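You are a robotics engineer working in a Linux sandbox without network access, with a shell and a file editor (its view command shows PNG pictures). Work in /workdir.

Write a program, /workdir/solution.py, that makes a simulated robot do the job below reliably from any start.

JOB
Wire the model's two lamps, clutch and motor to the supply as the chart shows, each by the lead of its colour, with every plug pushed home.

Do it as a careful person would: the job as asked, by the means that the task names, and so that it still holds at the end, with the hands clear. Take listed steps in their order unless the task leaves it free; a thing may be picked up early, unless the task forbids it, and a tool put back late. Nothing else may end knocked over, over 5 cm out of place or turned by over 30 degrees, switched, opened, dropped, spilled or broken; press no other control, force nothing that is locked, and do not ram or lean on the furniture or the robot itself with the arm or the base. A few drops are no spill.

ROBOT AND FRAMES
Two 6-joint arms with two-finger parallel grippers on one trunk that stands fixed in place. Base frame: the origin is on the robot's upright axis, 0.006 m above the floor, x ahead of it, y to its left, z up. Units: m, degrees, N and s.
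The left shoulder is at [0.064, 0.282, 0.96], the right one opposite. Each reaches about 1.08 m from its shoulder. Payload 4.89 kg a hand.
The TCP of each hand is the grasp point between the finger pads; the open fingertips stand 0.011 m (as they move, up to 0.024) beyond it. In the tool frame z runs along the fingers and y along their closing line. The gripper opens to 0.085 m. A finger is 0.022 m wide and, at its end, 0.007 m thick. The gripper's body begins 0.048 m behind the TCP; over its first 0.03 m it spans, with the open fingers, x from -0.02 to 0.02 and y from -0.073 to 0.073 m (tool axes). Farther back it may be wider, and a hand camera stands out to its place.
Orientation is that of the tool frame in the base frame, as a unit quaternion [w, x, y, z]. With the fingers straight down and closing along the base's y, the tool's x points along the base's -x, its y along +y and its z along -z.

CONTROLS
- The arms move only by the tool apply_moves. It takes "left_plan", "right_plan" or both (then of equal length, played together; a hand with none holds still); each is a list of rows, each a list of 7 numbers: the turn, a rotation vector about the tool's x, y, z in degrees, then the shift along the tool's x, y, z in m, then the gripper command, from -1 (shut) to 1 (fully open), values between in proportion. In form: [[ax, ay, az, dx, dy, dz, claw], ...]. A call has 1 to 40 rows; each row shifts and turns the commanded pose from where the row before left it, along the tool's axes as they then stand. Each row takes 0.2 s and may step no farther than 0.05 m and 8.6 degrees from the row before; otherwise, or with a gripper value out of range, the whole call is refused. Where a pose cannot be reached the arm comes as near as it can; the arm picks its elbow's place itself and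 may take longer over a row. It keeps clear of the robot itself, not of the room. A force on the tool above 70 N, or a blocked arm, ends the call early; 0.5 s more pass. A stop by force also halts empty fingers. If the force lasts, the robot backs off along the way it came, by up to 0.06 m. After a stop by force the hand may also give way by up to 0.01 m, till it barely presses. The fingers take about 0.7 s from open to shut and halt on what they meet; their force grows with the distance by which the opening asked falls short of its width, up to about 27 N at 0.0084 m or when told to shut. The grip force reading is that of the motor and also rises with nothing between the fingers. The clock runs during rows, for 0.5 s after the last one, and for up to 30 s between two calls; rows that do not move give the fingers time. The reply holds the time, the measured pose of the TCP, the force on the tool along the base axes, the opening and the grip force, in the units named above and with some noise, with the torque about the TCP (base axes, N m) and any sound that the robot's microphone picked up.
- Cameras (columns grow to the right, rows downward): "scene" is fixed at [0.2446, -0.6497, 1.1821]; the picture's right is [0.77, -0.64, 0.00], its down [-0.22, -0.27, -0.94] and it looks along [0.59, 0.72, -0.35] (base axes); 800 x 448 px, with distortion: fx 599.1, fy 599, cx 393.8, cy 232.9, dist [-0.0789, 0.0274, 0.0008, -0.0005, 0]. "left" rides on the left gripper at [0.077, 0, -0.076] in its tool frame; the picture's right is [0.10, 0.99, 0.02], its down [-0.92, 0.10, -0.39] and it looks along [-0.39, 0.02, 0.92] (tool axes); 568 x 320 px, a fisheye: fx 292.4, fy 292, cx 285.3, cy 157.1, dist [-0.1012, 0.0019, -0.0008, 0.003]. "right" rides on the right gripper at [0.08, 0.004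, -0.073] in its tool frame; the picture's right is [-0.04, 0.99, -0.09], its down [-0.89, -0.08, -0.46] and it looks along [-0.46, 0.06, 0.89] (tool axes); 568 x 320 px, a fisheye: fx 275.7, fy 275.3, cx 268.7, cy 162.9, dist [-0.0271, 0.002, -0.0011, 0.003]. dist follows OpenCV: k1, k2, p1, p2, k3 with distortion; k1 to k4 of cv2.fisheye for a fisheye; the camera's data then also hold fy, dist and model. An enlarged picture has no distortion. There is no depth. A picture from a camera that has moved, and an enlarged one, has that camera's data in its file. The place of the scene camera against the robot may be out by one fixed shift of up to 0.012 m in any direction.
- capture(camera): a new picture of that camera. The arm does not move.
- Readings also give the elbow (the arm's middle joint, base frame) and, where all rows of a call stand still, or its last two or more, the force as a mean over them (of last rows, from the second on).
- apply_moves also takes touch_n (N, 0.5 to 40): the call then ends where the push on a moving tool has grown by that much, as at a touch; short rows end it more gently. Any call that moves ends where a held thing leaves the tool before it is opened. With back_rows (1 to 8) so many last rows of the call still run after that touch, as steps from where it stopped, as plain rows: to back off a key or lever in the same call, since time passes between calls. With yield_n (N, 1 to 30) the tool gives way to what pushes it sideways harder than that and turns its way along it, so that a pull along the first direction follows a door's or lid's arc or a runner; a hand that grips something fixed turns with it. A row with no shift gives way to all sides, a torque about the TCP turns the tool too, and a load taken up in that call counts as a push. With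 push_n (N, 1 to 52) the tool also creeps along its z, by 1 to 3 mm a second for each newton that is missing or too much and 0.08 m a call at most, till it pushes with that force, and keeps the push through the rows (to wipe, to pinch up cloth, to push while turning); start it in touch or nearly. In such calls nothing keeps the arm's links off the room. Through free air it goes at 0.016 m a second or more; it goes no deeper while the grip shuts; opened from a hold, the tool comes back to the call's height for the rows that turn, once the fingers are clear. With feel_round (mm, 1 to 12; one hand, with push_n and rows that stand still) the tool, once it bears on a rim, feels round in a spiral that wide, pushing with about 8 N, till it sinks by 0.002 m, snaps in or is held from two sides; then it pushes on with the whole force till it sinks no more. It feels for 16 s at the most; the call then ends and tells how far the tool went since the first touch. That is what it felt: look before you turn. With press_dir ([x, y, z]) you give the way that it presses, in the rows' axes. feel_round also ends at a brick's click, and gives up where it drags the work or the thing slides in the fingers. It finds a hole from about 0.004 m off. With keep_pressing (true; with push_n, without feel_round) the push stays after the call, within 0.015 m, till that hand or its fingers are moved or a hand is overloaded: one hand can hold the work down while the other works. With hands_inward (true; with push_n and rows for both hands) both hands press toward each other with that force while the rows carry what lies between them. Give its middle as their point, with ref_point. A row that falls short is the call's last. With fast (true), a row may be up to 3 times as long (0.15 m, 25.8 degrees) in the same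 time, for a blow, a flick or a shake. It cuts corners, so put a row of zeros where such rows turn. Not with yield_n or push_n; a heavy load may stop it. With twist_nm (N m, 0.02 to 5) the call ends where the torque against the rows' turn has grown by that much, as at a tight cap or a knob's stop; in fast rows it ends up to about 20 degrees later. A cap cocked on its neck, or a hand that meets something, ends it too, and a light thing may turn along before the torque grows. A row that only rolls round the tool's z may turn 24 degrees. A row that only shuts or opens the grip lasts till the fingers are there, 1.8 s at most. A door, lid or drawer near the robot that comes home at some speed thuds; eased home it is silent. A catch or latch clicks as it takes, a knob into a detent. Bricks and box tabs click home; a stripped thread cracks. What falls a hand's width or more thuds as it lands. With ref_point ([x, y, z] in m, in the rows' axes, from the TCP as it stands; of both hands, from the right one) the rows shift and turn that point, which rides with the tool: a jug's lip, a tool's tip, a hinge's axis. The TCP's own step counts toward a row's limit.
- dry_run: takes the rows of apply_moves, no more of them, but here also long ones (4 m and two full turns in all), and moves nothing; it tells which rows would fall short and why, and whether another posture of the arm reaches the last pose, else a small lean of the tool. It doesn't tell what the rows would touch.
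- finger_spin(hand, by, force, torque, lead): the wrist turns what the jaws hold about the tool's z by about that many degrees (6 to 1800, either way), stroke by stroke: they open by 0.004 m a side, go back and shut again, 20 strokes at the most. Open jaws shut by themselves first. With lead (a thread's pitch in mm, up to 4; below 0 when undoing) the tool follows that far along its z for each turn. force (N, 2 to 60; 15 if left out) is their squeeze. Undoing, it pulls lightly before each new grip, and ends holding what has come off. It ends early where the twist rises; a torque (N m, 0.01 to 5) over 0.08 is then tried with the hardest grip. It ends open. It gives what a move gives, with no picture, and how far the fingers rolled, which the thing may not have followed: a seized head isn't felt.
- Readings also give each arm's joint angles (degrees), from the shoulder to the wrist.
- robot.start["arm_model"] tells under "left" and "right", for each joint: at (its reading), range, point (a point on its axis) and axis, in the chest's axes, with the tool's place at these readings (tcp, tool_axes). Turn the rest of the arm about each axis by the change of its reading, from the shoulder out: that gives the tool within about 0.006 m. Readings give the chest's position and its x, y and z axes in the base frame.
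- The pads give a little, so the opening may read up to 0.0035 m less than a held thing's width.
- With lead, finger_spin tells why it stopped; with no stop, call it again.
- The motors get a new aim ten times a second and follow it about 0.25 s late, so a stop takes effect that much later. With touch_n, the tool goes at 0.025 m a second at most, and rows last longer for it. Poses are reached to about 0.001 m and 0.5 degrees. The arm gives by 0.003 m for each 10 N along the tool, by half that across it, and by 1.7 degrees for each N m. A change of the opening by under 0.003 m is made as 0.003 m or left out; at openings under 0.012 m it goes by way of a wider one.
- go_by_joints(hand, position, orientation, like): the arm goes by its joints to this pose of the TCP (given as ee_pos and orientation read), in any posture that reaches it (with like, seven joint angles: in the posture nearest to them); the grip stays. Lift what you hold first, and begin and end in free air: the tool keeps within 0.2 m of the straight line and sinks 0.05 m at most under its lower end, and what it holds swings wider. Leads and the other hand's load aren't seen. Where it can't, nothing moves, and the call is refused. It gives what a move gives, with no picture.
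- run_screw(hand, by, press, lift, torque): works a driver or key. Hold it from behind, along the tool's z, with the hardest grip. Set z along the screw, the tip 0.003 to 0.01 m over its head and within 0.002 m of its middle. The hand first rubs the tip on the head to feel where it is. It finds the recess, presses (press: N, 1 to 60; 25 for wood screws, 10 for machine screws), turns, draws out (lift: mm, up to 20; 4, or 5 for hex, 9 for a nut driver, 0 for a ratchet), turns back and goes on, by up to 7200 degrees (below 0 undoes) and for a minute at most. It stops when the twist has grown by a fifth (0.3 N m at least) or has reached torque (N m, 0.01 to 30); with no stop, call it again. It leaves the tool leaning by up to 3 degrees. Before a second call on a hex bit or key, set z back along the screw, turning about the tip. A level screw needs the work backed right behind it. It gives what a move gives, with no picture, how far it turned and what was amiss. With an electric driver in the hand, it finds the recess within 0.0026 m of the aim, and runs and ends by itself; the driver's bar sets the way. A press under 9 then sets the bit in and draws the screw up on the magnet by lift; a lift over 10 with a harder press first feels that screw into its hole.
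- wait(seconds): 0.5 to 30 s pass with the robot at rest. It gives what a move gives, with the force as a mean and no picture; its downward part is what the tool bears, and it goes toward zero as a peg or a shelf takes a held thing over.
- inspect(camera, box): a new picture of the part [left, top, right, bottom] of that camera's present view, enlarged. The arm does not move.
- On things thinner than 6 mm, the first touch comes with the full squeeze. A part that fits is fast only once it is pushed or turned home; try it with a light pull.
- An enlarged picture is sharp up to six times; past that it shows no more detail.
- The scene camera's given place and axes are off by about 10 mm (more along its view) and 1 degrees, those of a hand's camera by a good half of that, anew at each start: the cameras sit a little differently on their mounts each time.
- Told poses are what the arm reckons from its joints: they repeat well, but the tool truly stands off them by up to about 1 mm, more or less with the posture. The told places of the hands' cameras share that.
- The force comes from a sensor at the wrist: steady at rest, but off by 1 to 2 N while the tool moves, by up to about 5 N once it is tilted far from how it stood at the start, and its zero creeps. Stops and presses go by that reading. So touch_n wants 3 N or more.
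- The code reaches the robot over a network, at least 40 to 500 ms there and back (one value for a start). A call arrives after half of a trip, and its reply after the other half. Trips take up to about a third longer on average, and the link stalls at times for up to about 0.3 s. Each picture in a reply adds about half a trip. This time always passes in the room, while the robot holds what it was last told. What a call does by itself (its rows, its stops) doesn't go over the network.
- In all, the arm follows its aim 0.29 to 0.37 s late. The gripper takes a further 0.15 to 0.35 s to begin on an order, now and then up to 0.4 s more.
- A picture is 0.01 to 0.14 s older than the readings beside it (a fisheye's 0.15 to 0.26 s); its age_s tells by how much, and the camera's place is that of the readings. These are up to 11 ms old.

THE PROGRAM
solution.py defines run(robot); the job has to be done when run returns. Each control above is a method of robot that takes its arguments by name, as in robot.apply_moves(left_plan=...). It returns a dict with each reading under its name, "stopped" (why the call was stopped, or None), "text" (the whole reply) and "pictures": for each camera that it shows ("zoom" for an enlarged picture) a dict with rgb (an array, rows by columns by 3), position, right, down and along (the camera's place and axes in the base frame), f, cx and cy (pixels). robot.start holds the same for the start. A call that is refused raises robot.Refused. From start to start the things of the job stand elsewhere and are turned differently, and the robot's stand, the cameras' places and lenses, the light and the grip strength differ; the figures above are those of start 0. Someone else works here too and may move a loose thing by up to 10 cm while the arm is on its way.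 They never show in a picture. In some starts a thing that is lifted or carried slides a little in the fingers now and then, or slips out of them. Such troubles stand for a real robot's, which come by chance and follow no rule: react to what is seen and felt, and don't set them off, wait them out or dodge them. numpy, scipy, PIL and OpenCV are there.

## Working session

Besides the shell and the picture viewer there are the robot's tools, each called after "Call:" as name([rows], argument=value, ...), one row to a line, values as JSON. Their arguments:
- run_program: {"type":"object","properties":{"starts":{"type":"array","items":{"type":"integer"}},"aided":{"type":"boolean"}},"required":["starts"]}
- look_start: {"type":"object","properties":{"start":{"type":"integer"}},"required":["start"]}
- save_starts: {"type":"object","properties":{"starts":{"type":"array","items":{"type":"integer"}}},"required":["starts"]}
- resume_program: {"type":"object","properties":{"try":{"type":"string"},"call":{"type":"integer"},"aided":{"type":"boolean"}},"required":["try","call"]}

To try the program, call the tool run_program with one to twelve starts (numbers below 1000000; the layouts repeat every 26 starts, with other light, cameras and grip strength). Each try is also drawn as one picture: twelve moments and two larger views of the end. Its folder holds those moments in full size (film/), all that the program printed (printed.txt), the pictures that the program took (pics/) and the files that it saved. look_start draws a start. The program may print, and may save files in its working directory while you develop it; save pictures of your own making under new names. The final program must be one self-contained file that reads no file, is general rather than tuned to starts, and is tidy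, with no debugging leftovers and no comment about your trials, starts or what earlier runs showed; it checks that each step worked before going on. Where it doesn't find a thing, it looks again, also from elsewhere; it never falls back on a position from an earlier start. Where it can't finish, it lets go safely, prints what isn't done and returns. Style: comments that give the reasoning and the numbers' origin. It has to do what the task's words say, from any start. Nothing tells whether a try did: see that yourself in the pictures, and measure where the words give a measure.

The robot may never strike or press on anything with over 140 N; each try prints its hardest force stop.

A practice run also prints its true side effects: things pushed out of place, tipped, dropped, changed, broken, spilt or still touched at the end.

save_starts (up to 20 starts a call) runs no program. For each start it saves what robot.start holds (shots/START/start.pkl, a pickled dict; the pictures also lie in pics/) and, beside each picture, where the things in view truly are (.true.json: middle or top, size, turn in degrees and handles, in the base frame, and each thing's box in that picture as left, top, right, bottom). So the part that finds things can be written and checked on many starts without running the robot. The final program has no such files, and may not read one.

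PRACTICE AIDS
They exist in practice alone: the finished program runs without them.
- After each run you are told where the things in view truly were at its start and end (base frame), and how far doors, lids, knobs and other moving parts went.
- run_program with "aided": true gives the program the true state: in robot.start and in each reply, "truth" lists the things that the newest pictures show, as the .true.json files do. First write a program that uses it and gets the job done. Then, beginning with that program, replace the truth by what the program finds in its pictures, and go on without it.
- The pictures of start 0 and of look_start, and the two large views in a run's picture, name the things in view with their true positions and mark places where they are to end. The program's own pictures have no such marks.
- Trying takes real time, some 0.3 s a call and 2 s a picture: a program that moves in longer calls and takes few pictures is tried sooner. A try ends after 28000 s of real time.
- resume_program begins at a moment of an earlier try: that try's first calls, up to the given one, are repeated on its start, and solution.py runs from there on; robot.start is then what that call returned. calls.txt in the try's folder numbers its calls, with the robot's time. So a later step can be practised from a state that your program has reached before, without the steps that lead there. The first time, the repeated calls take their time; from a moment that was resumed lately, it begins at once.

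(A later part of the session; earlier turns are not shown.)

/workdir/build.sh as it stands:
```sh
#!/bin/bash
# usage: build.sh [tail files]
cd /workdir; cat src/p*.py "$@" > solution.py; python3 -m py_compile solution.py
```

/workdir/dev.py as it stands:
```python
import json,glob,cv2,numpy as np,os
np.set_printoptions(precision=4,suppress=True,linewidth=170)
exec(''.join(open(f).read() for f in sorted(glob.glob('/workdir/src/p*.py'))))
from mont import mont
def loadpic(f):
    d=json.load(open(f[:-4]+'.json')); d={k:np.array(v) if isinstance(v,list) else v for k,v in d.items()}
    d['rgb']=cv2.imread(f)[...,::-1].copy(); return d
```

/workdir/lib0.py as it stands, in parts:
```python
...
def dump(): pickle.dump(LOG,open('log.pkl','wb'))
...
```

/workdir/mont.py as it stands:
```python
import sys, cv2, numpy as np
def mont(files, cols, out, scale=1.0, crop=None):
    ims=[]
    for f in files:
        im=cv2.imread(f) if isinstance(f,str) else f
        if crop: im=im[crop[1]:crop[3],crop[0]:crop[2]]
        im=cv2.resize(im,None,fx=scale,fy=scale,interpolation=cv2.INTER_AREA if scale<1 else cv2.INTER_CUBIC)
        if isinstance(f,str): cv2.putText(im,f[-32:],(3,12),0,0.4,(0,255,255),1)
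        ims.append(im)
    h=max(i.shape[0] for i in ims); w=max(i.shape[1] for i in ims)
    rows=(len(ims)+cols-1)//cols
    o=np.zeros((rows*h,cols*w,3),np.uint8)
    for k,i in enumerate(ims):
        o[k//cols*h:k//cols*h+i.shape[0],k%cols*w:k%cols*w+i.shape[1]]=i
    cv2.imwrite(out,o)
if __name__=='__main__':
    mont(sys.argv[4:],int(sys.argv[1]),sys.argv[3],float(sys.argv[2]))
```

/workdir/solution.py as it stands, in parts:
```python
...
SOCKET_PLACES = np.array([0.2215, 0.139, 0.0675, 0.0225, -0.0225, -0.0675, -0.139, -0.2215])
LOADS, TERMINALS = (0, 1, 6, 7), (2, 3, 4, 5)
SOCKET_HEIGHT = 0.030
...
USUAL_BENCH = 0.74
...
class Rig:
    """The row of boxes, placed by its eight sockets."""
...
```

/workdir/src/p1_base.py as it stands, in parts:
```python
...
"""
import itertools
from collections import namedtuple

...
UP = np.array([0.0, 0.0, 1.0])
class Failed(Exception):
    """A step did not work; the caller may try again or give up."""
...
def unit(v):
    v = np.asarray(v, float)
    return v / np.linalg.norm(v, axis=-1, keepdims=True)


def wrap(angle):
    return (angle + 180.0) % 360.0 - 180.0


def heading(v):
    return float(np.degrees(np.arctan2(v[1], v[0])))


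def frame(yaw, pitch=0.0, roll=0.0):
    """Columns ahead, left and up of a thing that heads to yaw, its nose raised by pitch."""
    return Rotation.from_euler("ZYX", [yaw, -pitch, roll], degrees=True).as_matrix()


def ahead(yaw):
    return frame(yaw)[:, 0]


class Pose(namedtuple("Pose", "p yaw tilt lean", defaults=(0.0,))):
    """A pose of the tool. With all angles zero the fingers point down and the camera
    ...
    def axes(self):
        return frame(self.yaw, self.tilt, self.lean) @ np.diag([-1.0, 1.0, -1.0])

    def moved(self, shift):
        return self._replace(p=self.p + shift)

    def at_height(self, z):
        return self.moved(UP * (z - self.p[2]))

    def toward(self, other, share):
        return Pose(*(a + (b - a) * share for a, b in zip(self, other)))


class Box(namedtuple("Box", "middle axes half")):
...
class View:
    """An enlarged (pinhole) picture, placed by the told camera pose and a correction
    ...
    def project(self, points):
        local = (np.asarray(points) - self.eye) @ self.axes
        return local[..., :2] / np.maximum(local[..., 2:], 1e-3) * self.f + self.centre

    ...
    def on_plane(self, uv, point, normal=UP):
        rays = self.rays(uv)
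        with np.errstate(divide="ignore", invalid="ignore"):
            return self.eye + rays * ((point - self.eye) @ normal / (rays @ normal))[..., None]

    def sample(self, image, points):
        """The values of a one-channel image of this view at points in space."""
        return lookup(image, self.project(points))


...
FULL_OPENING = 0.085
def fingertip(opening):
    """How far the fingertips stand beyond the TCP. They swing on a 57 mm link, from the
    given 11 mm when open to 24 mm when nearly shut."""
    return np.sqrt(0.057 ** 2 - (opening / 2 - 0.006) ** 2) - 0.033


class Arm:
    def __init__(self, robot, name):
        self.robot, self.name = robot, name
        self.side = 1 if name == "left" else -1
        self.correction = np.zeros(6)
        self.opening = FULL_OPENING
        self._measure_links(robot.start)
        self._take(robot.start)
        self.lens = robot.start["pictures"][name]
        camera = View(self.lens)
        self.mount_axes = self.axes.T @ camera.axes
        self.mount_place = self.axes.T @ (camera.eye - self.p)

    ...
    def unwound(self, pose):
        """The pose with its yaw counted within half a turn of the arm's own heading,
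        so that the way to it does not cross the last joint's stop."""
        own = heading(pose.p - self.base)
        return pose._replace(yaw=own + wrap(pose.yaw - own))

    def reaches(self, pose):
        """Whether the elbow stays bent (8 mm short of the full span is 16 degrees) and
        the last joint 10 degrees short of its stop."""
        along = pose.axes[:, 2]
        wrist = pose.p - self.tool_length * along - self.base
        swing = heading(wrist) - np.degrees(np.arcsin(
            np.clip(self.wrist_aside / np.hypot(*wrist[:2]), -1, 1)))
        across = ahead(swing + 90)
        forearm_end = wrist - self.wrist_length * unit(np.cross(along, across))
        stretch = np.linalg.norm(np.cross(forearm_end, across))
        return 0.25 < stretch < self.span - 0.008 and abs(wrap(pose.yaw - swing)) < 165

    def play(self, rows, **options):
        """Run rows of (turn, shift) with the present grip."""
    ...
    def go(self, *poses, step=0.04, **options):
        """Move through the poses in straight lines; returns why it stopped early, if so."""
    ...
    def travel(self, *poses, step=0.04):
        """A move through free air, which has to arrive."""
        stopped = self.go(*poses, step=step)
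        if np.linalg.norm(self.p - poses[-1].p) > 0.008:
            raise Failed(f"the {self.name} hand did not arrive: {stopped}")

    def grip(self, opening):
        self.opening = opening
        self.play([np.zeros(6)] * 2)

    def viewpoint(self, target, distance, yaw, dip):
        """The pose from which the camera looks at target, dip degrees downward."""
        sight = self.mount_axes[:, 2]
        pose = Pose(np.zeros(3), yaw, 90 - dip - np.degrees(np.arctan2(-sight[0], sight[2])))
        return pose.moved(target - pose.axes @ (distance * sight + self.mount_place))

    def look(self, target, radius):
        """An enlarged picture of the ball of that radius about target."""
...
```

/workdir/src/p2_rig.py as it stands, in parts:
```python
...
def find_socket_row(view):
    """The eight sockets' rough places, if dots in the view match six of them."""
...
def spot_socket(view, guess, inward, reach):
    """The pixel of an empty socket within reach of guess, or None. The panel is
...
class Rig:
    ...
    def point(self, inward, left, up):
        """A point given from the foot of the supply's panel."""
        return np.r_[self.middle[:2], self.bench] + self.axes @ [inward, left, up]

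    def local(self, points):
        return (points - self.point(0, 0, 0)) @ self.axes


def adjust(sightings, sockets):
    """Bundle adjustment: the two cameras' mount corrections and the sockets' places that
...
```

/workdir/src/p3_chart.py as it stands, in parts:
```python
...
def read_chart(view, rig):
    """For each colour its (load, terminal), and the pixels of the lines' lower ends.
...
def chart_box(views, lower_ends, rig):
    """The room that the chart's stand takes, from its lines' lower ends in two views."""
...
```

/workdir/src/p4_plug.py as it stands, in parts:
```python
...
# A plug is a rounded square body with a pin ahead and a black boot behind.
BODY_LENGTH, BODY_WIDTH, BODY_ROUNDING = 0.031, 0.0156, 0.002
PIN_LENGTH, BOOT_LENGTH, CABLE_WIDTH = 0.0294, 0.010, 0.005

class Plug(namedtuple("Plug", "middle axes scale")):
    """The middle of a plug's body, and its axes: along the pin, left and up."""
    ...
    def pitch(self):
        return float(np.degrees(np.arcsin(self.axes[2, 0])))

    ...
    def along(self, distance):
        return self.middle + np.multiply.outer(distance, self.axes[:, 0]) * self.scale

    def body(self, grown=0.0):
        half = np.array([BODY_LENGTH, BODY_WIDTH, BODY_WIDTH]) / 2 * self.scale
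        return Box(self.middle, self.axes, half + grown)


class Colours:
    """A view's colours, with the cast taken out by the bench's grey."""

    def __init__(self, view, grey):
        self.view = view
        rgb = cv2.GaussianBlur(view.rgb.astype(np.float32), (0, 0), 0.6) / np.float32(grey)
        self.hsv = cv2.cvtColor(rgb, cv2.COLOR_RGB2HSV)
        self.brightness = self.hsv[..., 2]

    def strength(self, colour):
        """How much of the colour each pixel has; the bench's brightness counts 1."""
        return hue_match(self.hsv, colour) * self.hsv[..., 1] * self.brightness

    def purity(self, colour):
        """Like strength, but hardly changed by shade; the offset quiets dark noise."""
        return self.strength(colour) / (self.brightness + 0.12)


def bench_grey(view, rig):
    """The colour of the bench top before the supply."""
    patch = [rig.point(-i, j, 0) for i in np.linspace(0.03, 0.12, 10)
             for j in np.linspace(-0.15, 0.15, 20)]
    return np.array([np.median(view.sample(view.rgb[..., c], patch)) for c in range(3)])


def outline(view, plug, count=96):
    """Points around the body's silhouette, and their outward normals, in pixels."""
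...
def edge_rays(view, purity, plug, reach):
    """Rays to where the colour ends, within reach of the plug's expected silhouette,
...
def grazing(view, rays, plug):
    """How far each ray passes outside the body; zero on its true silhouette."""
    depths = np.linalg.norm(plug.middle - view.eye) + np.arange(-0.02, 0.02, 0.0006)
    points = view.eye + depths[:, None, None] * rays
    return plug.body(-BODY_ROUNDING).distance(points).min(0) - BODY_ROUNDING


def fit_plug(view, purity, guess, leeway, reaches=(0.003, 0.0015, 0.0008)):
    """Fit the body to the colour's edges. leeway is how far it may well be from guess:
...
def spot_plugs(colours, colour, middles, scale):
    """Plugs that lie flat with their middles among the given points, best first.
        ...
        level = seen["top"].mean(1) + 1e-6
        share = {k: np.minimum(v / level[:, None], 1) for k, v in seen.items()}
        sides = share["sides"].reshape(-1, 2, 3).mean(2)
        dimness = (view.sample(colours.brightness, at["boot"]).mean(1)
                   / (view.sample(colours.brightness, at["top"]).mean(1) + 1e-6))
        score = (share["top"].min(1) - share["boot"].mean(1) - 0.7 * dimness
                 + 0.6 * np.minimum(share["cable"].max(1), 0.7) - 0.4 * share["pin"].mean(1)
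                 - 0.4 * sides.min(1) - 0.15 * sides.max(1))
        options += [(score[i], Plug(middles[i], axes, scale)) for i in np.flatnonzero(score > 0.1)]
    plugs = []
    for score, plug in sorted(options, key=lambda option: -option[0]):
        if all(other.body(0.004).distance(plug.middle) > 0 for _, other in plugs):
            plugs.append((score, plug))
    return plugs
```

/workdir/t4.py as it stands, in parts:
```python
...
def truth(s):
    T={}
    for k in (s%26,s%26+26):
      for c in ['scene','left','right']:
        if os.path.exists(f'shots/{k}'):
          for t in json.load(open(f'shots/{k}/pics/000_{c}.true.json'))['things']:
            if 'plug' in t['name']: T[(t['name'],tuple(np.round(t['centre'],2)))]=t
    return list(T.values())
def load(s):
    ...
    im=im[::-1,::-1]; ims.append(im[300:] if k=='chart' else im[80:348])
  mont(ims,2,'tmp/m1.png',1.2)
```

```bash
cd /workdir && cat > t7.py <<'EOF'
from t4 import *
import dev
c,S,m=pickle.load(open('tmp/cal0.pkl','rb')); g=Rig(S); o=pickle.load(open('runs/009_start0/out.pkl','rb'))
grey=[bench_grey(View(p,c[1]),g) for cam,p,_,_ in o['sight'] if cam==1][0]
cases=[('004_start0/pics/014',[.893,-.35,.742],-69),('005_start0/pics/009',[.893,-.35,.742],-69),('005_start0/pics/012',[.893,-.35,.742],-69),('005_start0/pics/016',[.892,-.349,.783],-69),('005_start0/pics/024',[.812,.002,.762],0),('006_start0/pics/029',[.823,-.004,.762],0),('006_start0/pics/041',[.845,-.0055,.764],-2),('007_start0/pics/062',[.852,-.006,.763],-1)]
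def run(show):
  tot=0;ims=[];err=[]
  for f,cen,yaw in cases:
    v=View(loadpic(f'runs/{f}_zoom.png'),c[1]); C=Colours(v,grey); P=C.purity('green')
    p=Plug(np.array(cen)-ahead(yaw)*0.015,frame(yaw),g.scale)
    q,sh=fit_plug(v,P,p,(0.003,0.003,0.003,1,10,1))
    r,_=edge_rays(v,P,q,0.0008); e=grazing(v,r,q); tot+=np.mean(np.abs(e)); err.append(np.r_[(q.along(dev.PIN_LENGTH/2)-cen)@frame(yaw)*1e3,q.pitch])
    if show:
        print(f,'%.2f'%sh,err[-1].round(1),'yaw %.1f'%(q.yaw),'res %.3f'%(np.mean(np.abs(e))*1e3),'tip-socket',((q.tip-S[5])@g.axes*1e3).round(1))
        im=v.rgb[...,::-1].copy()
        for u in v.project(v.eye+r): cv2.circle(im,tuple(u.round().astype(int)),1,(0,0,255),-1)
        for u in outline(v,p)[0]: cv2.circle(im,tuple(u.round().astype(int)),1,(255,255,255),-1)
        u=v.project(q.middle).astype(int); ims.append(im[max(0,u[1]-200):u[1]+200,u[0]-130:u[0]+130])
  if show: mont(ims[1:5]+ims[6:],3,'tmp/m1.png',1.2)
  return tot/len(cases)*1e3,np.mean(err[1:],0).round(1)
run(1)
EOF
python3 t7.py
```

```text
004_start0/pics/014 1.00 [ 1.4  0.5 -4.6 -1.1] yaw -68.5 res 0.133 tip-socket [  61.2 -372.7  -26.4]
005_start0/pics/009 1.00 [ 1.6 -0.5 -2.3 -1.7] yaw -69.0 res 0.077 tip-socket [  60.1 -373.4  -24.4]
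005_start0/pics/012 0.92 [ 0.9 -0.2 -2.  -2.6] yaw -69.5 res 0.169 tip-socket [  59.9 -372.7  -24.6]
005_start0/pics/016 0.94 [ 2.3  0.1 -2.1 -2.2] yaw -69.0 res 0.163 tip-socket [  60.  -372.9   16.5]
005_start0/pics/024 0.99 [ 2.5  0.5 -2.8 -0.8] yaw -0.0 res 0.129 tip-socket [-7.5  7.8 -4.4]
006_start0/pics/029 0.94 [ 2.7  0.7 -2.3  0.3] yaw -0.3 res 0.159 tip-socket [ 3.8  2.1 -3.3]
006_start0/pics/041 0.94 [ 1.1  0.7 -2.  -3.1] yaw -0.6 res 0.152 tip-socket [24.2  0.8 -2.9]
007_start0/pics/062 0.91 [ 1.2  0.9 -1.6 -1.6] yaw -0.9 res 0.136 tip-socket [31.4  0.5 -2.7]
```

View /workdir/tmp/m1.png

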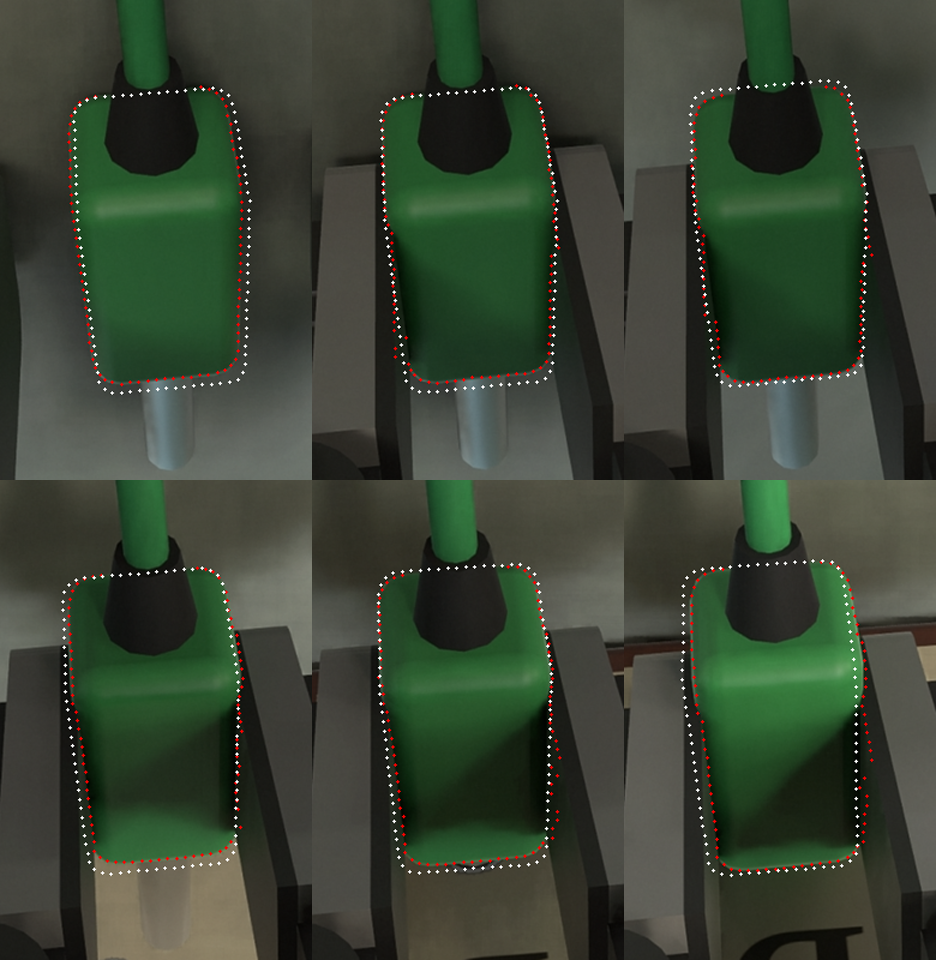

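```bash
cd /workdir && sed -i 's/^run(1)$//' t7.py && cat > t8.py <<'EOF'
from t7 import *
for W in (0.015,0.0153,0.0156):
 for L in (0.030,0.031):
  for R in (0.002,0.0025,0.003):
    dev.BODY_LENGTH,dev.BODY_WIDTH,dev.BODY_ROUNDING=L,W,R; dev.PIN_LENGTH=0.0604-L
    a,b=run(0); print(W,L,R,'%.4f'%a,b)
EOF
python3 t8.py; python3 - <<'EOF'
from t4 import *
c,S,m=pickle.load(open('tmp/cal0.pkl','rb')); g=Rig(S); print(g.scale,g.bench)
import collections
print(collections.Counter(tuple(t['size']) for s in range(26) for t in truth(s)).most_common(14))
EOF
```

```text
0.015 0.03 0.002 0.1297 [-1.4  0.3  0.6 -1.6]
0.015 0.03 0.0025 0.1202 [-2.2  0.2  1.4 -0.5]
0.015 0.03 0.003 0.1086 [-3.   0.3  2.4  1.1]
0.015 0.031 0.002 0.1243 [-1.5  0.3 -0.  -3.3]
0.015 0.031 0.0025 0.1095 [-2.3  0.3  0.8 -2.2]
0.015 0.031 0.003 0.1057 [-3.2  0.2  1.6 -1.1]
0.0153 0.03 0.002 0.1322 [ 0.2  0.3 -0.4 -0.6]
0.0153 0.03 0.0025 0.1280 [-0.6  0.3  0.4  0.6]
0.0153 0.03 0.003 0.1206 [-1.4  0.3  1.3  2.1]
0.0153 0.031 0.002 0.1334 [ 0.1  0.3 -1.1 -2.5]
0.0153 0.031 0.0025 0.1174 [-0.6  0.3 -0.3 -1.4]
0.0153 0.031 0.003 0.1048 [-1.5  0.3  0.6 -0.1]
0.0156 0.03 0.002 0.1455 [ 1.9  0.3 -1.5  0.4]
0.0156 0.03 0.0025 0.1324 [ 1.   0.2 -0.6  1.4]
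0.0156 0.03 0.003 0.1305 [0.3 0.3 0.2 3.2]
0.0156 0.031 0.002 0.1397 [ 1.8  0.3 -2.2 -1.7]
0.0156 0.031 0.0025 0.1241 [ 1.1  0.3 -1.4 -0.4]
0.0156 0.031 0.003 0.1114 [ 0.1  0.3 -0.5  0.7]
1.0096595120354293 0.7338979995591155
[((0.015, 0.015, 0.059), 57), ((0.016, 0.016, 0.061), 40), ((0.015, 0.015, 0.058), 32), ((0.015, 0.015, 0.06), 32), ((0.016, 0.016, 0.06), 24), ((0.016, 0.016, 0.062), 8), ((0.015, 0.015, 0.057), 8), ((0.016, 0.016, 0.063), 8)]
```

```bash
cd /workdir && sed -i 's/BODY_LENGTH, BODY_WIDTH, BODY_ROUNDING = 0.031, 0.0156, 0.002/BODY_LENGTH, BODY_WIDTH, BODY_ROUNDING = 0.0312, 0.0156, 0.003/; s/PIN_LENGTH, BOOT_LENGTH, CABLE_WIDTH = 0.0294/PIN_LENGTH, BOOT_LENGTH, CABLE_WIDTH = 0.0292/; s/np.flatnonzero(score > 0.1)/np.flatnonzero(score > 0.5)/' src/p4_plug.py && cat > t8.py <<'EOF'
from t7 import *
run(1)
import pickle
st=pickle.load(open('shots/0/start.pkl','rb'))
class R: start=st
a=Arm(R,'left'); print(a.span,a.tool_length,a.wrist_length,a.wrist_aside,a.base,st['arm_model']['left']['range'])
for t in json.load(open('shots/0/pics/000_scene.true.json'))['things']:
    if 'plug' not in t['name']: print(t['name'],t.get('centre',t.get('top')),t['size'],t['yaw'])
EOF
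python3 t8.py; tail -5 runs/006_start0/calls.txt | cut -c1-250
```

```text
004_start0/pics/014 1.00 [ 0.3  0.2 -1.9 -0.1] yaw -68.6 res 0.121 tip-socket [  60.5 -371.9  -23.2]
005_start0/pics/009 1.00 [-0.1 -0.5 -0.9  0.1] yaw -69.0 res 0.043 tip-socket [  59.5 -371.9  -22. ]
005_start0/pics/012 0.94 [-0.6 -0.2 -0.6 -0.4] yaw -69.5 res 0.132 tip-socket [  59.3 -371.4  -22. ]
005_start0/pics/016 0.93 [ 0.6  0.1 -0.6 -0.4] yaw -69.0 res 0.154 tip-socket [  59.3 -371.3   19. ]
005_start0/pics/024 0.99 [ 0.7  0.5 -1.3  0.8] yaw -0.0 res 0.091 tip-socket [-9.3  7.7 -2. ]
006_start0/pics/029 0.98 [ 0.8  0.8 -0.7  2. ] yaw -0.1 res 0.110 tip-socket [ 1.9  2.2 -0.8]
006_start0/pics/041 0.95 [-0.2  0.6 -0.6 -0.9] yaw -0.8 res 0.114 tip-socket [22.9  0.6 -0.3]
007_start0/pics/062 0.92 [-0.3  0.9 -0.   0.5] yaw -0.8 res 0.117 tip-socket [29.8  0.6  0. ]
0.8170370640339985 0.24197455999999998 0.09996142999999998 -0.13405391 [0.0599 0.42   0.96  ] [[-170.0, 170.0], [-95.0, 112.0], [0.0, 0.0], [2.0, 164.0], [-66.0, 273.0], [-170.0, 170.0], [-175.0, 175.0]]
30 39.9 s apply_moves
31 41.5 s apply_moves
32 43.1 s apply_moves
33 43.2 s inspect
34 43.4 s inspectTraceback (most recent call last):
  File "/workdir/t8.py", line 8, in <module>
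    if 'plug' not in t['name']: print(t['name'],t.get('centre',t.get('top')),t['size'],t['yaw'])
                                                                             ~^^^^^^^^
KeyError: 'size'
```

```bash
cd /workdir && cat > src/p5_room.py <<'EOF'
# ---------------------------------------------------------------- room to move

@functools.lru_cache(None)
def hand_shape(opening):
    """Balls (x, y, z, radius), in the tool's axes, that cover the fingers with their
    links, then the gripper's body, the wrist and the camera with its bracket."""
    balls = []
    for up in (0, 0.008, 0.016, 0.026, 0.038, 0.05, 0.062, 0.075, 0.09):
        thick = np.interp(up, (0, 0.02, 0.05, 0.09), (0.007, 0.01, 0.033, 0.05))
        wide = np.interp(up, (0.035, 0.07), (0.011, 0.02))
        balls += [(x * wide, side * min(opening / 2 + y * thick, 0.075), fingertip(opening) - up, 0)
                  for x in (-1, 0, 1) for y in (0, 0.5, 1) for side in (-1, 1)]
    balls += [(0, 0, z, 0.04) for z in (-0.1, -0.13, -0.16)]
    balls += [(0, 0, z, 0.065) for z in (-0.22, -0.27)]
    balls += [(0.08, 0, -0.08, 0.028), (0.06, 0, -0.12, 0.028)]
    return np.array(balls)


class Room:
    """The things that a hand has to keep clear of."""

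    def __init__(self, rig):
        self.rig = rig
        self.boxes = rig.boxes()

    def clearance(self, pose, opening, others=()):
        balls = hand_shape(round(opening, 3))
        points = pose.p + balls[:, :3] @ pose.axes.T
        return min((box.distance(points) - balls[:, 3]).min() for box in (*self.boxes, *others))

    def hides(self, view, points):
        return np.any([box.hides(view.eye, points) for box in self.boxes], axis=0)

    def passable(self, arm, way):
        """Whether the arm reaches all along the way and passes everything by 15 mm, or
        by as much as the way's own ends do."""
        opening = max(arm.opening, arm.width)
        poses = [a.toward(b, share) for a, b in zip(way, way[1:]) for share in np.linspace(0, 1, 14)]
        needed = min(0.015, *(self.clearance(way[i], opening) - 0.001 for i in (0, -1)))
        return all(arm.reaches(pose, 0.003) and self.clearance(pose, opening) > needed
                   for pose in poses[1:])

    def route(self, arm, goal):
        """Poses that lead to goal: straight if there is room, else drawn back along the
        fingers at both ends, and higher or nearer to the robot in between."""
        start, goal = arm.pose, arm.unwound(goal)
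        ways = []
        if min(start.p[2], goal.p[2]) > self.rig.bench + 0.13 or np.linalg.norm(goal.p - start.p) < 0.05:
            ways.append([goal])
        for nearer, height in itertools.product((0, 0.08, 0.2), (0.14, 0.2, 0.28)):
            between = [arm.within_reach(pose.backed(max(0, self.rig.bench + height - pose.p[2]))
                                        .moved(-nearer * self.rig.inward)) for pose in (start, goal)]
            ways.append([*between, goal])
        return next((way for way in ways if self.passable(arm, [start, *way])), None)


Grasp = namedtuple("Grasp", "cost pose opening")


def finger_pose(point, yaw, tilt, past, bench):
    """The pose in which the fingers' middle line runs through point, and their tips
    stand past it by that much, or their lowest edge 0.8 mm over the bench."""
    pose = Pose(point, yaw, tilt)
    room = (point[2] - bench - 0.0008 - 0.011 * abs(pose.axes[2, 0])) / -pose.axes[2, 2]
    return pose.backed(fingertip(BODY_WIDTH) - min(past, room))


def clutter(colours, plug, pose, opening):
    """The share of the bench between the plug and a finger's back that leads cover."""
    tips = pose.backed(-fingertip(opening)).p
    spots = np.array([[tips + frame(pose.yaw) @ [x, side * y, 0]
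                       for x in np.linspace(-0.012, 0.012, 7)
                       for y in np.linspace(0.0105, opening / 2 + 0.008, 6)] for side in (-1, 1)])
    covered = colours.view.sample(colours.leads, spots) > 0.5
    return (covered & ~plug.body(0.0015).hides(colours.view.eye, spots)).mean(1).max()


def plug_grasp(room, arm, plug, colours, others, suits=lambda tilt: True):
    """The best way to take the plug by its body's sides, or None.

    A tilt of 20 degrees keeps the gripper's body off the lamp when the plug is home. More
    tilt reaches farther, until at 35 degrees the camera meets the bench."""
    options = []
    for tilt, shift, opening in itertools.product((20, 14, 27, 33, 0, -15), (-0.001, -0.007),
                                                  (0.03, 0.022)):
        pose = finger_pose(plug.along(shift), plug.yaw, tilt + plug.pitch, 0.0045, room.rig.bench)
        if pose.tilt > 35 or not (suits(tilt) and arm.reaches(pose) and arm.reaches(pose.backed(0.06))):
            continue
        gap = min(room.clearance(pose.backed(back), opening, others) for back in (0, 0.03, 0.06))
        if gap > 0.002:
            cost = (abs(tilt - 20) / 30 + abs(shift) / 0.015 + (0.03 - opening) / 0.03
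                    + max(0, 1 - gap / 0.008) + 6 * clutter(colours, plug, pose, opening))
            options.append(Grasp(cost, pose, opening))
    return min(options, key=lambda grasp: grasp.cost, default=None)


EOF
python3 - <<'EOF'
import re
p='/workdir/src/p1_base.py'; s=open(p).read()
s=s.replace("import itertools\n","import functools\nimport itertools\n")
s=s.replace('''    def at_height(self, z):''','''    def backed(self, distance):
        return self.moved(-distance * self.axes[:, 2])

    def at_height(self, z):''')
s=s.replace('''    def reaches(self, pose):''','''    def reaches(self, pose, spare=0.008):''')
s=s.replace('''self.span - 0.008 and abs(wrap(pose.yaw - swing)) < 165
''','''self.span - spare and abs(wrap(pose.yaw - swing)) < 165

    def within_reach(self, pose):
        """The pose, drawn level toward the shoulder as far as it takes to reach it."""
        nearer = -ahead(heading(pose.p - self.base))
        poses = (pose.moved(nearer * distance) for distance in np.arange(0, 0.3, 0.01))
        return next(filter(self.reaches, poses), pose)
''')
open(p,'w').write(s)
p='/workdir/src/p4_plug.py'; s=open(p).read()
s=s.replace('''        return Box(self.middle, self.axes, half + grown)
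''','''        return Box(self.middle, self.axes, half + grown)

    def boxes(self):
        """The body, and a thin box from the pin's tip to the boot's end."""
        half = np.array([(PIN_LENGTH + BODY_LENGTH + BOOT_LENGTH) / 2, 0.003, 0.003])
        return [self.body(), Box(self.along((PIN_LENGTH - BOOT_LENGTH) / 2), self.axes, half)]

    def carried(self, before, after):
        """Where the plug goes with a hand that moves from one pose to another."""
        turn = after.axes @ before.axes.T
        return Plug(after.p + turn @ (self.middle - before.p), turn @ self.axes, self.scale)
''')
s=s.replace('''        self.brightness = self.hsv[..., 2]
''','''        self.brightness = self.hsv[..., 2]
        self.leads = np.float32(np.max([self.purity(colour) for colour in HUES], axis=0) > 0.25)
''')
s=s.rstrip('\n')+'''


def find_plugs(room, colours, colour):
    """The plugs of that colour that lie on the bench in this view."""
    view, rig = colours.view, room.rig
    pixels = 2 * np.argwhere(colours.strength(colour)[::2, ::2] > 0.2)[:, ::-1]
    tops = view.on_plane(pixels, rig.point(0, 0, BODY_WIDTH))
    tops = tops[(np.linalg.norm(tops - view.eye, axis=1) < 0.8) & ~room.hides(view, tops)]
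    plugs = []
    for score, guess in spot_plugs(colours, colour, tops - BODY_WIDTH / 2 * UP, rig.scale)[:4]:
        plug, share = fit_plug(view, colours.purity(colour), guess, (0.003, 0.003, 0.0003, 1, 1, 8))
        if share > 0.6 and score + share > 1.45:
            plugs.append(plug)
    return plugs[:2]


'''
open(p,'w').write(s)
EOF
cat > src/p6_job.py <<'EOF'
# ---------------------------------------------------------------- the job

# Calibration views as (place along the row, distance, yaw against the row, dip). They
# differ in all of these, or the mount's shift could not be told from the sockets' places.
CALIBRATION_VIEWS = ((0, 0.45, 0, 35), (0.13, 0.25, 30, 48), (0.13, 0.24, -30, 22),
                     (0, 0.25, -35, 50), (-0.11, 0.3, -25, 30), (0, 0.22, 25, 25))
# Views of the bench, for either side, as (inward, outward, distance, yaw, radius).
BENCH_VIEWS = ((0, 0.4, 0.4, 0, 0.32), (-0.06, 0.22, 0.33, 0, 0.24), (0.1, 0.3, 0.3, -40, 0.2),
               (-0.08, 0.04, 0.3, 0, 0.2), (0.24, 0.45, 0.4, 0, 0.28), (0.05, 0.65, 0.4, 10, 0.3))
LANE = -0.1
CARRY_HEIGHT = 0.06

Sighting = namedtuple("Sighting", "plug colours others")


class Job:
    def __init__(self, robot):
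        self.arms = [Arm(robot, "left"), Arm(robot, "right")]
        self.rig = self.room = None
        self.wiring = {}
        self.home = set()
        self.last_seen = {}

    # ---- moving and looking

    def park(self, arm):
        """Draw the hand back beside the trunk, out of the other arm's way."""
        rest = Pose(np.array([0.42, 0.52 * arm.side, USUAL_BENCH + 0.3]), 0, 20)
        if np.linalg.norm(arm.p - rest.p) > 0.02:
            self.follow_route(arm, rest)

    def follow_route(self, arm, goal):
        way = self.room.route(arm, goal) if self.room else [goal]
        if way is None:
            raise Failed(f"the {arm.name} hand has no free way")
        arm.travel(*way)

    def move(self, arm, goal):
        for other in self.arms:
            if other is not arm:
                self.park(other)
        self.follow_route(arm, goal)

    def see(self, arm, target, radius):
        return Colours(arm.look(target, radius), arm.grey)

    # ---- the model and the chart

    def find_rig(self):
        for x, y, distance in ((0.85, 0.15, 0.5), (0.85, 0.35, 0.5), (0.8, 0, 0.4),
                               (0.95, 0.2, 0.45), (0.75, 0.25, 0.4)):
            for arm in self.arms:
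                target = np.array([x, y * arm.side, USUAL_BENCH + SOCKET_HEIGHT])
                self.move(arm, arm.viewpoint(target, distance, 0, 35))
                row = find_socket_row(arm.look(target, 0.75 * distance))
                if row is not None:
                    self.rig = Rig(row)
                    return
        raise Failed("the sockets were not found")

    def calibrate(self):
        sightings = []
        for camera, arm in enumerate(self.arms):
            for place, distance, yaw, dip in CALIBRATION_VIEWS:
                rig = self.rig
                target = rig.point(0, place * arm.side, SOCKET_HEIGHT)
                poses = (arm.viewpoint(target, distance + back, rig.yaw + yaw * arm.side, dip)
                         for back in (0, 0.05, 0.1))
                pose = next(filter(arm.reaches, poses), None)
                if pose is None:
                    continue
                self.move(arm, pose)
                view = arm.look(target, 0.62 * distance)
                if arm.grey is None:
                    arm.grey = bench_grey(view, rig)
                found = [spot_socket(view, socket, rig.inward, 0.016) for socket in rig.sockets]
                indices = [i for i in range(8) if found[i] is not None]
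                if len(indices) < 3:
                    continue
                sightings.append((camera, view.picture, indices, np.array([found[i] for i in indices])))
                corrections, sockets, miss = adjust(sightings, rig.sockets)
                self.rig = Rig(sockets)
                for each, correction in zip(self.arms, corrections):
                    each.correction = correction
        self.room = Room(self.rig)
        log("cal", len(sightings), "%.2f" % (miss * 1e3), "s %.3f" % self.rig.scale)

    def study_chart(self):
        """Read the chart until two views, from different sides, agree."""
        rig, readings = self.rig, []
        for distance, yaw in ((0.6, 10), (0.52, 20), (0.66, 5)):
            for arm in self.arms[::-1]:
                target = rig.point(0.28, 0.04 * arm.side, 0.27)
                self.move(arm, arm.within_reach(arm.viewpoint(target, distance, rig.yaw - yaw * arm.side, 10)))
                view = arm.look(target - 0.04 * UP, 0.36)
                reading = read_chart(view, rig)
                if reading is None:
                    continue
                for other, other_view, (wiring, ends) in readings:
                    if other is not arm and wiring == reading[0]:
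                        self.wiring = wiring
                        self.room.boxes.append(chart_box((view, other_view), (reading[1], ends), rig))
                        return
                readings.append((arm, view, reading))
        raise Failed("the chart could not be read")

    # ---- finding a lead

    def survey(self, place, side):
        """Look down on a part of the bench with the nearer arm, as steeply as it reaches."""
        inward, outward, distance, yaw, radius = place
        target = self.rig.point(inward, outward * side, 0)
        arm = min(self.arms, key=lambda arm: np.linalg.norm(arm.base - target))
        arm.opening = FULL_OPENING
        for dip in (68, 58, 48, 38):
            pose = arm.viewpoint(target, distance, self.rig.yaw + yaw * side, dip)
            if arm.reaches(pose) and self.room.clearance(pose, FULL_OPENING) > 0.02:
                self.move(arm, pose)
                colours = self.see(arm, target, radius)
                plugs = {colour: find_plugs(self.room, colours, colour) for colour in HUES}
                self.last_seen.update({c: found[0].middle for c, found in plugs.items() if found})
                return colours, plugs
        return None, {}

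    def search(self, colour):
        """Sightings of the lead's loose plugs, looking first where it was seen last."""
        expected = self.last_seen.get(colour, self.rig.middle)
        views = sorted(itertools.product(BENCH_VIEWS, (1, -1)), key=lambda view: np.linalg.norm(
            self.rig.point(view[0][0], view[0][1] * view[1], 0) - expected) / view[0][4] ** 2)
        found = []
        for number, view in enumerate(views):
            colours, plugs = self.survey(*view)
            for plug in plugs.get(colour, ()):
                if all(np.linalg.norm(plug.middle - old.plug.middle) > 0.012 for old in found):
                    others = [box for each in plugs.values() for other in each if other is not plug
                              for box in other.boxes()]
                    found.append(Sighting(plug, colours, others))
            if len(found) >= len(self.open_sockets(colour)) or (found and number >= 2):
                break
        return found

    def open_sockets(self, colour):
        return sorted(set(self.wiring[colour]) - self.home)

    # ---- one plug

    def seated(self, socket, short=0.0):
        """A plug in line with the socket, that much short of home."""
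        rig = self.rig
        back = BODY_LENGTH / 2 * rig.scale + short
        return Plug(rig.sockets[socket] - back * rig.inward, rig.axes, rig.scale)

    def serves(self, arm, socket, tilt):
        """Whether the arm can push a plug into the socket, holding it at that tilt."""
        pose = finger_pose(self.seated(socket).middle, self.rig.yaw, tilt, 0.003, self.rig.bench)
        return tilt > 10 and arm.reaches(pose.moved(0.008 * self.rig.inward))

    def choose(self, colour, found):
        """The best (arm, sighting, grasp, socket); the socket is None where the plug has
        to be laid down for the other arm or another grip.

        The U's left plug should go to the left socket, or the lead gets a kink. The
        terminal comes first, since the other plug then trails to near its load."""
        sockets = self.open_sockets(colour)
        if len(found) == 2:
            a, b = (sighting.plug for sighting in found)
            across = heading(a.along(-0.04) - b.along(-0.04))
            if wrap(a.yaw - across) > wrap(b.yaw - across - 180):
                found = found[::-1]
        options = []
        for (rank, sighting), arm, socket in itertools.product(enumerate(found), self.arms, [*sockets, None]):
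            suits = (lambda tilt: True) if socket is None else functools.partial(self.serves, arm, socket)
            grasp = plug_grasp(self.room, arm, *sighting, suits)
            if grasp is None:
                continue
            cost = grasp.cost + np.linalg.norm(sighting.plug.middle - arm.base)
            if socket is None:
                cost += 2
            elif len(sockets) == 2:
                cost += 3 * (socket in LOADS) + 3 * (len(found) == 2 and sockets[rank] != socket)
            options.append((cost, arm, sighting, grasp, socket, suits))
        if not options:
            raise Failed(f"no {colour} plug can be taken")
        return min(options, key=lambda option: option[0])[1:]

    def held(self, arm):
        """Where the plug in the fingers is now."""
        plug, pose = arm.holding
        return plug.carried(pose, arm.pose)

    def measure(self, arm, colour):
        """See how the plug sits in the fingers. The pads leave it free only to slide
        between them and to pitch."""
        colours = self.see(arm, self.held(arm).along(0.01), 0.035)
        plug, share = fit_plug(colours.view, colours.purity(colour), self.held(arm),
                               (0.003, 0.001, 0.003, 0.5, 10, 1))
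        if share < 0.6:
            raise Failed("the plug is not seen in the fingers")
        arm.holding = plug, arm.pose
        return colours.view

    def pick(self, arm, colour, sighting, grasp, suits):
        arm.opening = grasp.opening
        self.move(arm, grasp.pose.backed(0.06))
        colours = self.see(arm, sighting.plug.middle, 0.05)
        plug, share = fit_plug(colours.view, colours.purity(colour), sighting.plug,
                               (0.005, 0.005, 0.001, 5, 4, 8), (0.005, 0.003, 0.0015, 0.0008))
        log(" near", "%.2f" % share, mm((plug.middle - sighting.plug.middle) @ plug.axes), "p%.0f" % plug.pitch)
        if share < 0.55:
            raise Failed("the plug is not where it was seen")
        grasp = plug_grasp(self.room, arm, plug, colours, sighting.others, suits)
        if grasp is None:
            raise Failed("there is no room for the fingers")
        arm.opening = grasp.opening
        arm.travel(grasp.pose.backed(0.03))
        arm.go(grasp.pose, touch_n=4)
        if np.linalg.norm(arm.p - grasp.pose.p) > 0.004:
            raise Failed("something lies under the fingers")
        arm.grip(0)
        if abs(arm.width - BODY_WIDTH * plug.scale) > 0.002:
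            raise Failed("the fingers do not hold the plug's body")
        # Shutting has centred the plug and turned it square to the pads.
        pose, across = arm.pose, arm.axes[:, 1]
        arm.holding = Plug(plug.middle - across * (across @ (plug.middle - arm.p)),
                           frame(pose.yaw, plug.pitch), plug.scale), pose
        self.measure(arm, colour)

    def placing(self, arm, middle, yaw):
        """The hand's pose that has the held plug level, at middle and heading to yaw."""
        plug, pose = self.held(arm), arm.pose
        goal = Pose(middle, yaw + wrap(pose.yaw - plug.yaw), pose.tilt - plug.pitch)
        return arm.unwound(goal.moved(middle - plug.carried(pose, goal).middle))

    def carry(self, arm, left):
        """Bring the held plug to the lane before the panel, and along it to that place."""
        rig = self.rig
        inward, start, _ = rig.local(self.held(arm).middle)
        lifted = arm.pose.backed(CARRY_HEIGHT - 0.01)
        end = self.placing(arm, rig.point(LANE, left, CARRY_HEIGHT), rig.yaw)
        for wider in (0, 0.04, 0.08):
            corner = self.placing(arm, rig.point(min(inward, LANE), start + np.sign(start) * wider, CARRY_HEIGHT), rig.yaw)
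            for way in ([lifted, corner, end], [lifted, lifted._replace(p=corner.p), corner, end]):
                way = [arm.within_reach(pose) for pose in way]
                if self.room.passable(arm, [arm.pose, *way]):
                    stopped = arm.go(*way, touch_n=7)
                    if stopped:
                        raise Failed(f"the plug did not come along: {stopped}")
                    return
        raise Failed("there is no free way to the panel")

    def insert(self, arm, colour, socket):
        rig = self.rig
        pin = PIN_LENGTH * rig.scale

        def aim(short):
            return self.placing(arm, self.seated(socket, short).middle, rig.yaw)

        def depth():
            return (self.held(arm).tip - rig.sockets[socket]) @ rig.inward

        self.measure(arm, colour)
        arm.go(aim(pin + 0.012).moved(0.03 * UP), aim(pin + 0.008), touch_n=7)
        for _ in range(3):
            view = self.measure(arm, colour)
            miss = self.seated(socket, pin + 0.008).tip - self.held(arm).tip
            arm.go(aim(pin + 0.008), touch_n=7)
            if np.linalg.norm(miss) < 0.0015:
                break
        px = spot_socket(view, rig.sockets[socket], rig.inward, 0.003)
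        log(" aim", mm(miss @ rig.axes), px is not None and mm((view.on_plane(px, rig.sockets[socket], rig.inward) - rig.sockets[socket]) @ rig.axes))
        arm.go(aim(pin - 0.012), touch_n=4)
        if depth() < 0.005:
            log(" rim", mm((self.held(arm).tip - rig.sockets[socket]) @ rig.axes), arm.force @ rig.axes)
            arm.play([np.zeros(6)] * 2, feel_round=4, push_n=10, press_dir=list(rig.inward @ arm.axes))
            log(" felt", mm((self.held(arm).tip - rig.sockets[socket]) @ rig.axes))
            if depth() < 0.005:
                raise Failed("the pin does not find the socket")
        for force in (22, 30, 38, 40):
            if "snap" in arm.heard:
                break
            arm.go(arm.pose.moved((pin - depth() + force / 3000) * rig.inward), touch_n=force)
            log(" push", force, mm(depth() - pin), arm.heard)
        if "snap" not in arm.heard:
            raise Failed("the plug does not snap home")
        self.home.add(socket)
        self.let_go(arm)
        self.room.boxes += self.seated(socket).boxes()

    def lay_down(self, arm):
        plug = self.held(arm)
        arm.go(self.placing(arm, np.r_[plug.middle[:2], self.rig.bench + BODY_WIDTH / 2], plug.yaw), touch_n=4)
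        self.let_go(arm)

    def let_go(self, arm):
        arm.holding = None
        arm.grip(0.026)
        arm.go(arm.within_reach(arm.pose.backed(0.05)), step=0.015)

    def wire(self, colour):
        for _ in range(5):
            if not self.open_sockets(colour):
                return
            arm = None
            try:
                found = self.search(colour)
                log(colour, *[where(self.rig, s.plug) for s in found], truth=colour)
                arm, sighting, grasp, socket, suits = self.choose(colour, found)
                log(" take", arm.name[0], where(self.rig, sighting.plug), "c%.1f t%.0f ->" % (grasp.cost, grasp.pose.tilt), socket)
                self.pick(arm, colour, sighting, grasp, suits)
                if socket is None:
                    side = np.sign(self.rig.local(sighting.plug.middle)[1])
                    self.carry(arm, 0.2 * side)
                    self.last_seen[colour] = arm.p
                    self.lay_down(arm)
                else:
                    self.carry(arm, self.rig.local(self.rig.sockets[socket])[1])
                    self.last_seen[colour] = arm.p + 0.2 * unit(sighting.plug.middle - arm.p)
                    self.insert(arm, colour, socket)
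            except Failed as why:
                log(" !", why)
                if arm is None:
                    return
                if arm.holding:
                    arm.go(arm.pose.moved(-0.04 * self.rig.inward))
                    self.lay_down(arm)
                else:
                    self.let_go(arm)


def run(robot):
    job = Job(robot)
    job.find_rig()
    job.calibrate()
    job.study_chart()
    for side in (-1, 1):
        job.survey(BENCH_VIEWS[0], side)
    for colour in sorted(job.wiring, key=lambda colour: abs(SOCKET_PLACES[job.wiring[colour][0]])):
        job.wire(colour)
    for arm in job.arms:
        job.park(arm)
    log("HOME", len(job.home))
EOF
sed -i 's/        self.opening = FULL_OPENING\n//' src/p1_base.py
python3 - <<'EOF'
p='/workdir/src/p1_base.py'; s=open(p).read()
s=s.replace("        self.opening = FULL_OPENING\n","        self.opening = FULL_OPENING\n        self.grey = self.holding = None\n")
open(p,'w').write(s)
EOF
cat > tail2.py <<'EOF'


# ---- development only
import pickle, traceback
np.set_printoptions(precision=1, suppress=True)
DEV = {"views": [], "calls": 0}
def mm(v): return (np.asarray(v) * 1e3).round(1)
def where(rig, plug):
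    i, l, u = rig.local(plug.middle) * 1e3
    return "(%.0f,%.0f,%.0f,%.0fd)" % (i, l, u, wrap(plug.yaw - rig.yaw))
def log(*a, truth=None):
    job = DEV.get("job")
    if truth and DEV.get("truth"):
        T = DEV["truth"]; T = T["things"] if isinstance(T, dict) and "things" in T else T
        if isinstance(T, dict): T = [t for v in T.values() for t in (v["things"] if isinstance(v, dict) else v)]
        a += ("| T", *[where(job.rig, Plug(np.array(t["centre"]) - 0.0146 * ahead(t["yaw"] + 90), frame(t["yaw"] + 90), 1)) for t in T if "plug" in t["name"] and truth in t["name"]])
    with open("log.txt", "a") as f: print("#%d v%d" % (DEV["calls"], len(DEV["views"]) - 1), *a, file=f)
class Spy:
    def __init__(s, r): s.r = r; s.start = r.start; s.Refused = r.Refused
    def __getattr__(s, n):
        def call(**k):
            rep = getattr(s.r, n)(**k); DEV["calls"] += 1
            if rep.get("truth"): DEV["truth"] = rep["truth"]
            if "time_s" in rep: DEV["t"] = rep["time_s"]
            with open("replies.txt", "a") as f: print("#%d" % DEV["calls"], n, {a: b for a, b in k.items() if "plan" not in a}, rep["stopped"], "\n" + rep["text"], file=f)
            if "thud" in rep["text"] or "pop" in rep["text"]: log(" SOUND", [l for l in rep["text"].splitlines() if "heard" in l])
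            return rep
        return call
_init, _see, _run = Job.__init__, Job.see, run
def init(self, robot): _init(self, robot); DEV["job"] = self
def see(self, arm, target, radius):
    c = _see(self, arm, target, radius)
    DEV["views"].append(dict(picture={k: v for k, v in c.view.picture.items() if k != "rgb"}, call=DEV["calls"], correction=arm.correction, grey=arm.grey, pose=tuple(arm.pose), arm=arm.name, held=arm.holding and tuple(self.held(arm)), truth=DEV.get("truth"), home=set(self.home)))
    return c
Job.__init__, Job.see = init, see
def run(robot):
    try: _run(Spy(robot))
    except Exception: log(traceback.format_exc()); print("CRASH")
    job = DEV["job"]
    pickle.dump(dict(views=DEV["views"], sockets=job.rig.sockets, boxes=[tuple(b) for b in job.room.boxes]), open("out.pkl", "wb"))
    print("home", len(job.home), "t", DEV.get("t"))
EOF
./build.sh tail2.py
```

```text
(no output)
```

Call:
run_program(starts=[0], aided=true)

```text
start 0: the program ran to its end; ended at 662 s after 282 calls; force stops 0; side effects: none; picture: runs/010_start0/film.png
truly, at the start (base frame, m): red lead middle [0.814, 0.564, 0.737]; red plug middle [0.921, 0.555, 0.742], turned -128.0 degrees; red plug middle [0.931, 0.489, 0.742], turned -119.0 degrees; yellow lead middle [0.802, 0.36, 0.737]; yellow plug middle [0.916, 0.435, 0.742], turned -62.0 degrees; yellow plug middle [0.904, 0.393, 0.742], turned -49.0 degrees; blue lead middle [0.949, -0.245, 0.737]; blue plug middle [1.073, -0.219, 0.742], turned -109.0 degrees; blue plug middle [1.065, -0.305, 0.742], turned -99.0 degrees; green lead middle [0.813, -0.263, 0.737]; green plug middle [0.893, -0.35, 0.742], turned -159.0 degrees; green plug middle [0.861, -0.38, 0.742], turned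 -160.0 degrees
truly, at the end (base frame, m): red lead middle [0.746, 0.184, 0.75]; red plug middle [0.858, 0.284, 0.763], turned -91.0 degrees; red plug middle [0.854, 0.085, 0.763], turned -91.0 degrees; yellow lead middle [0.731, 0.037, 0.744]; yellow plug middle [0.808, 0.148, 0.742], turned -39.0 degrees; yellow plug middle [0.853, 0.04, 0.763], turned -91.0 degrees; blue lead middle [0.76, 0.035, 0.754]; blue plug middle [0.85, -0.075, 0.763], turned -92.0 degrees; blue plug middle [0.855, 0.131, 0.763], turned -91.0 degrees; green lead middle [0.733, -0.08, 0.748]; green plug middle [0.852, -0.006, 0.763], turned -91.0 degrees; green plug middle [0.848, -0.159, 0.764], turned -91.0 degrees
home 7 t 661.9
```

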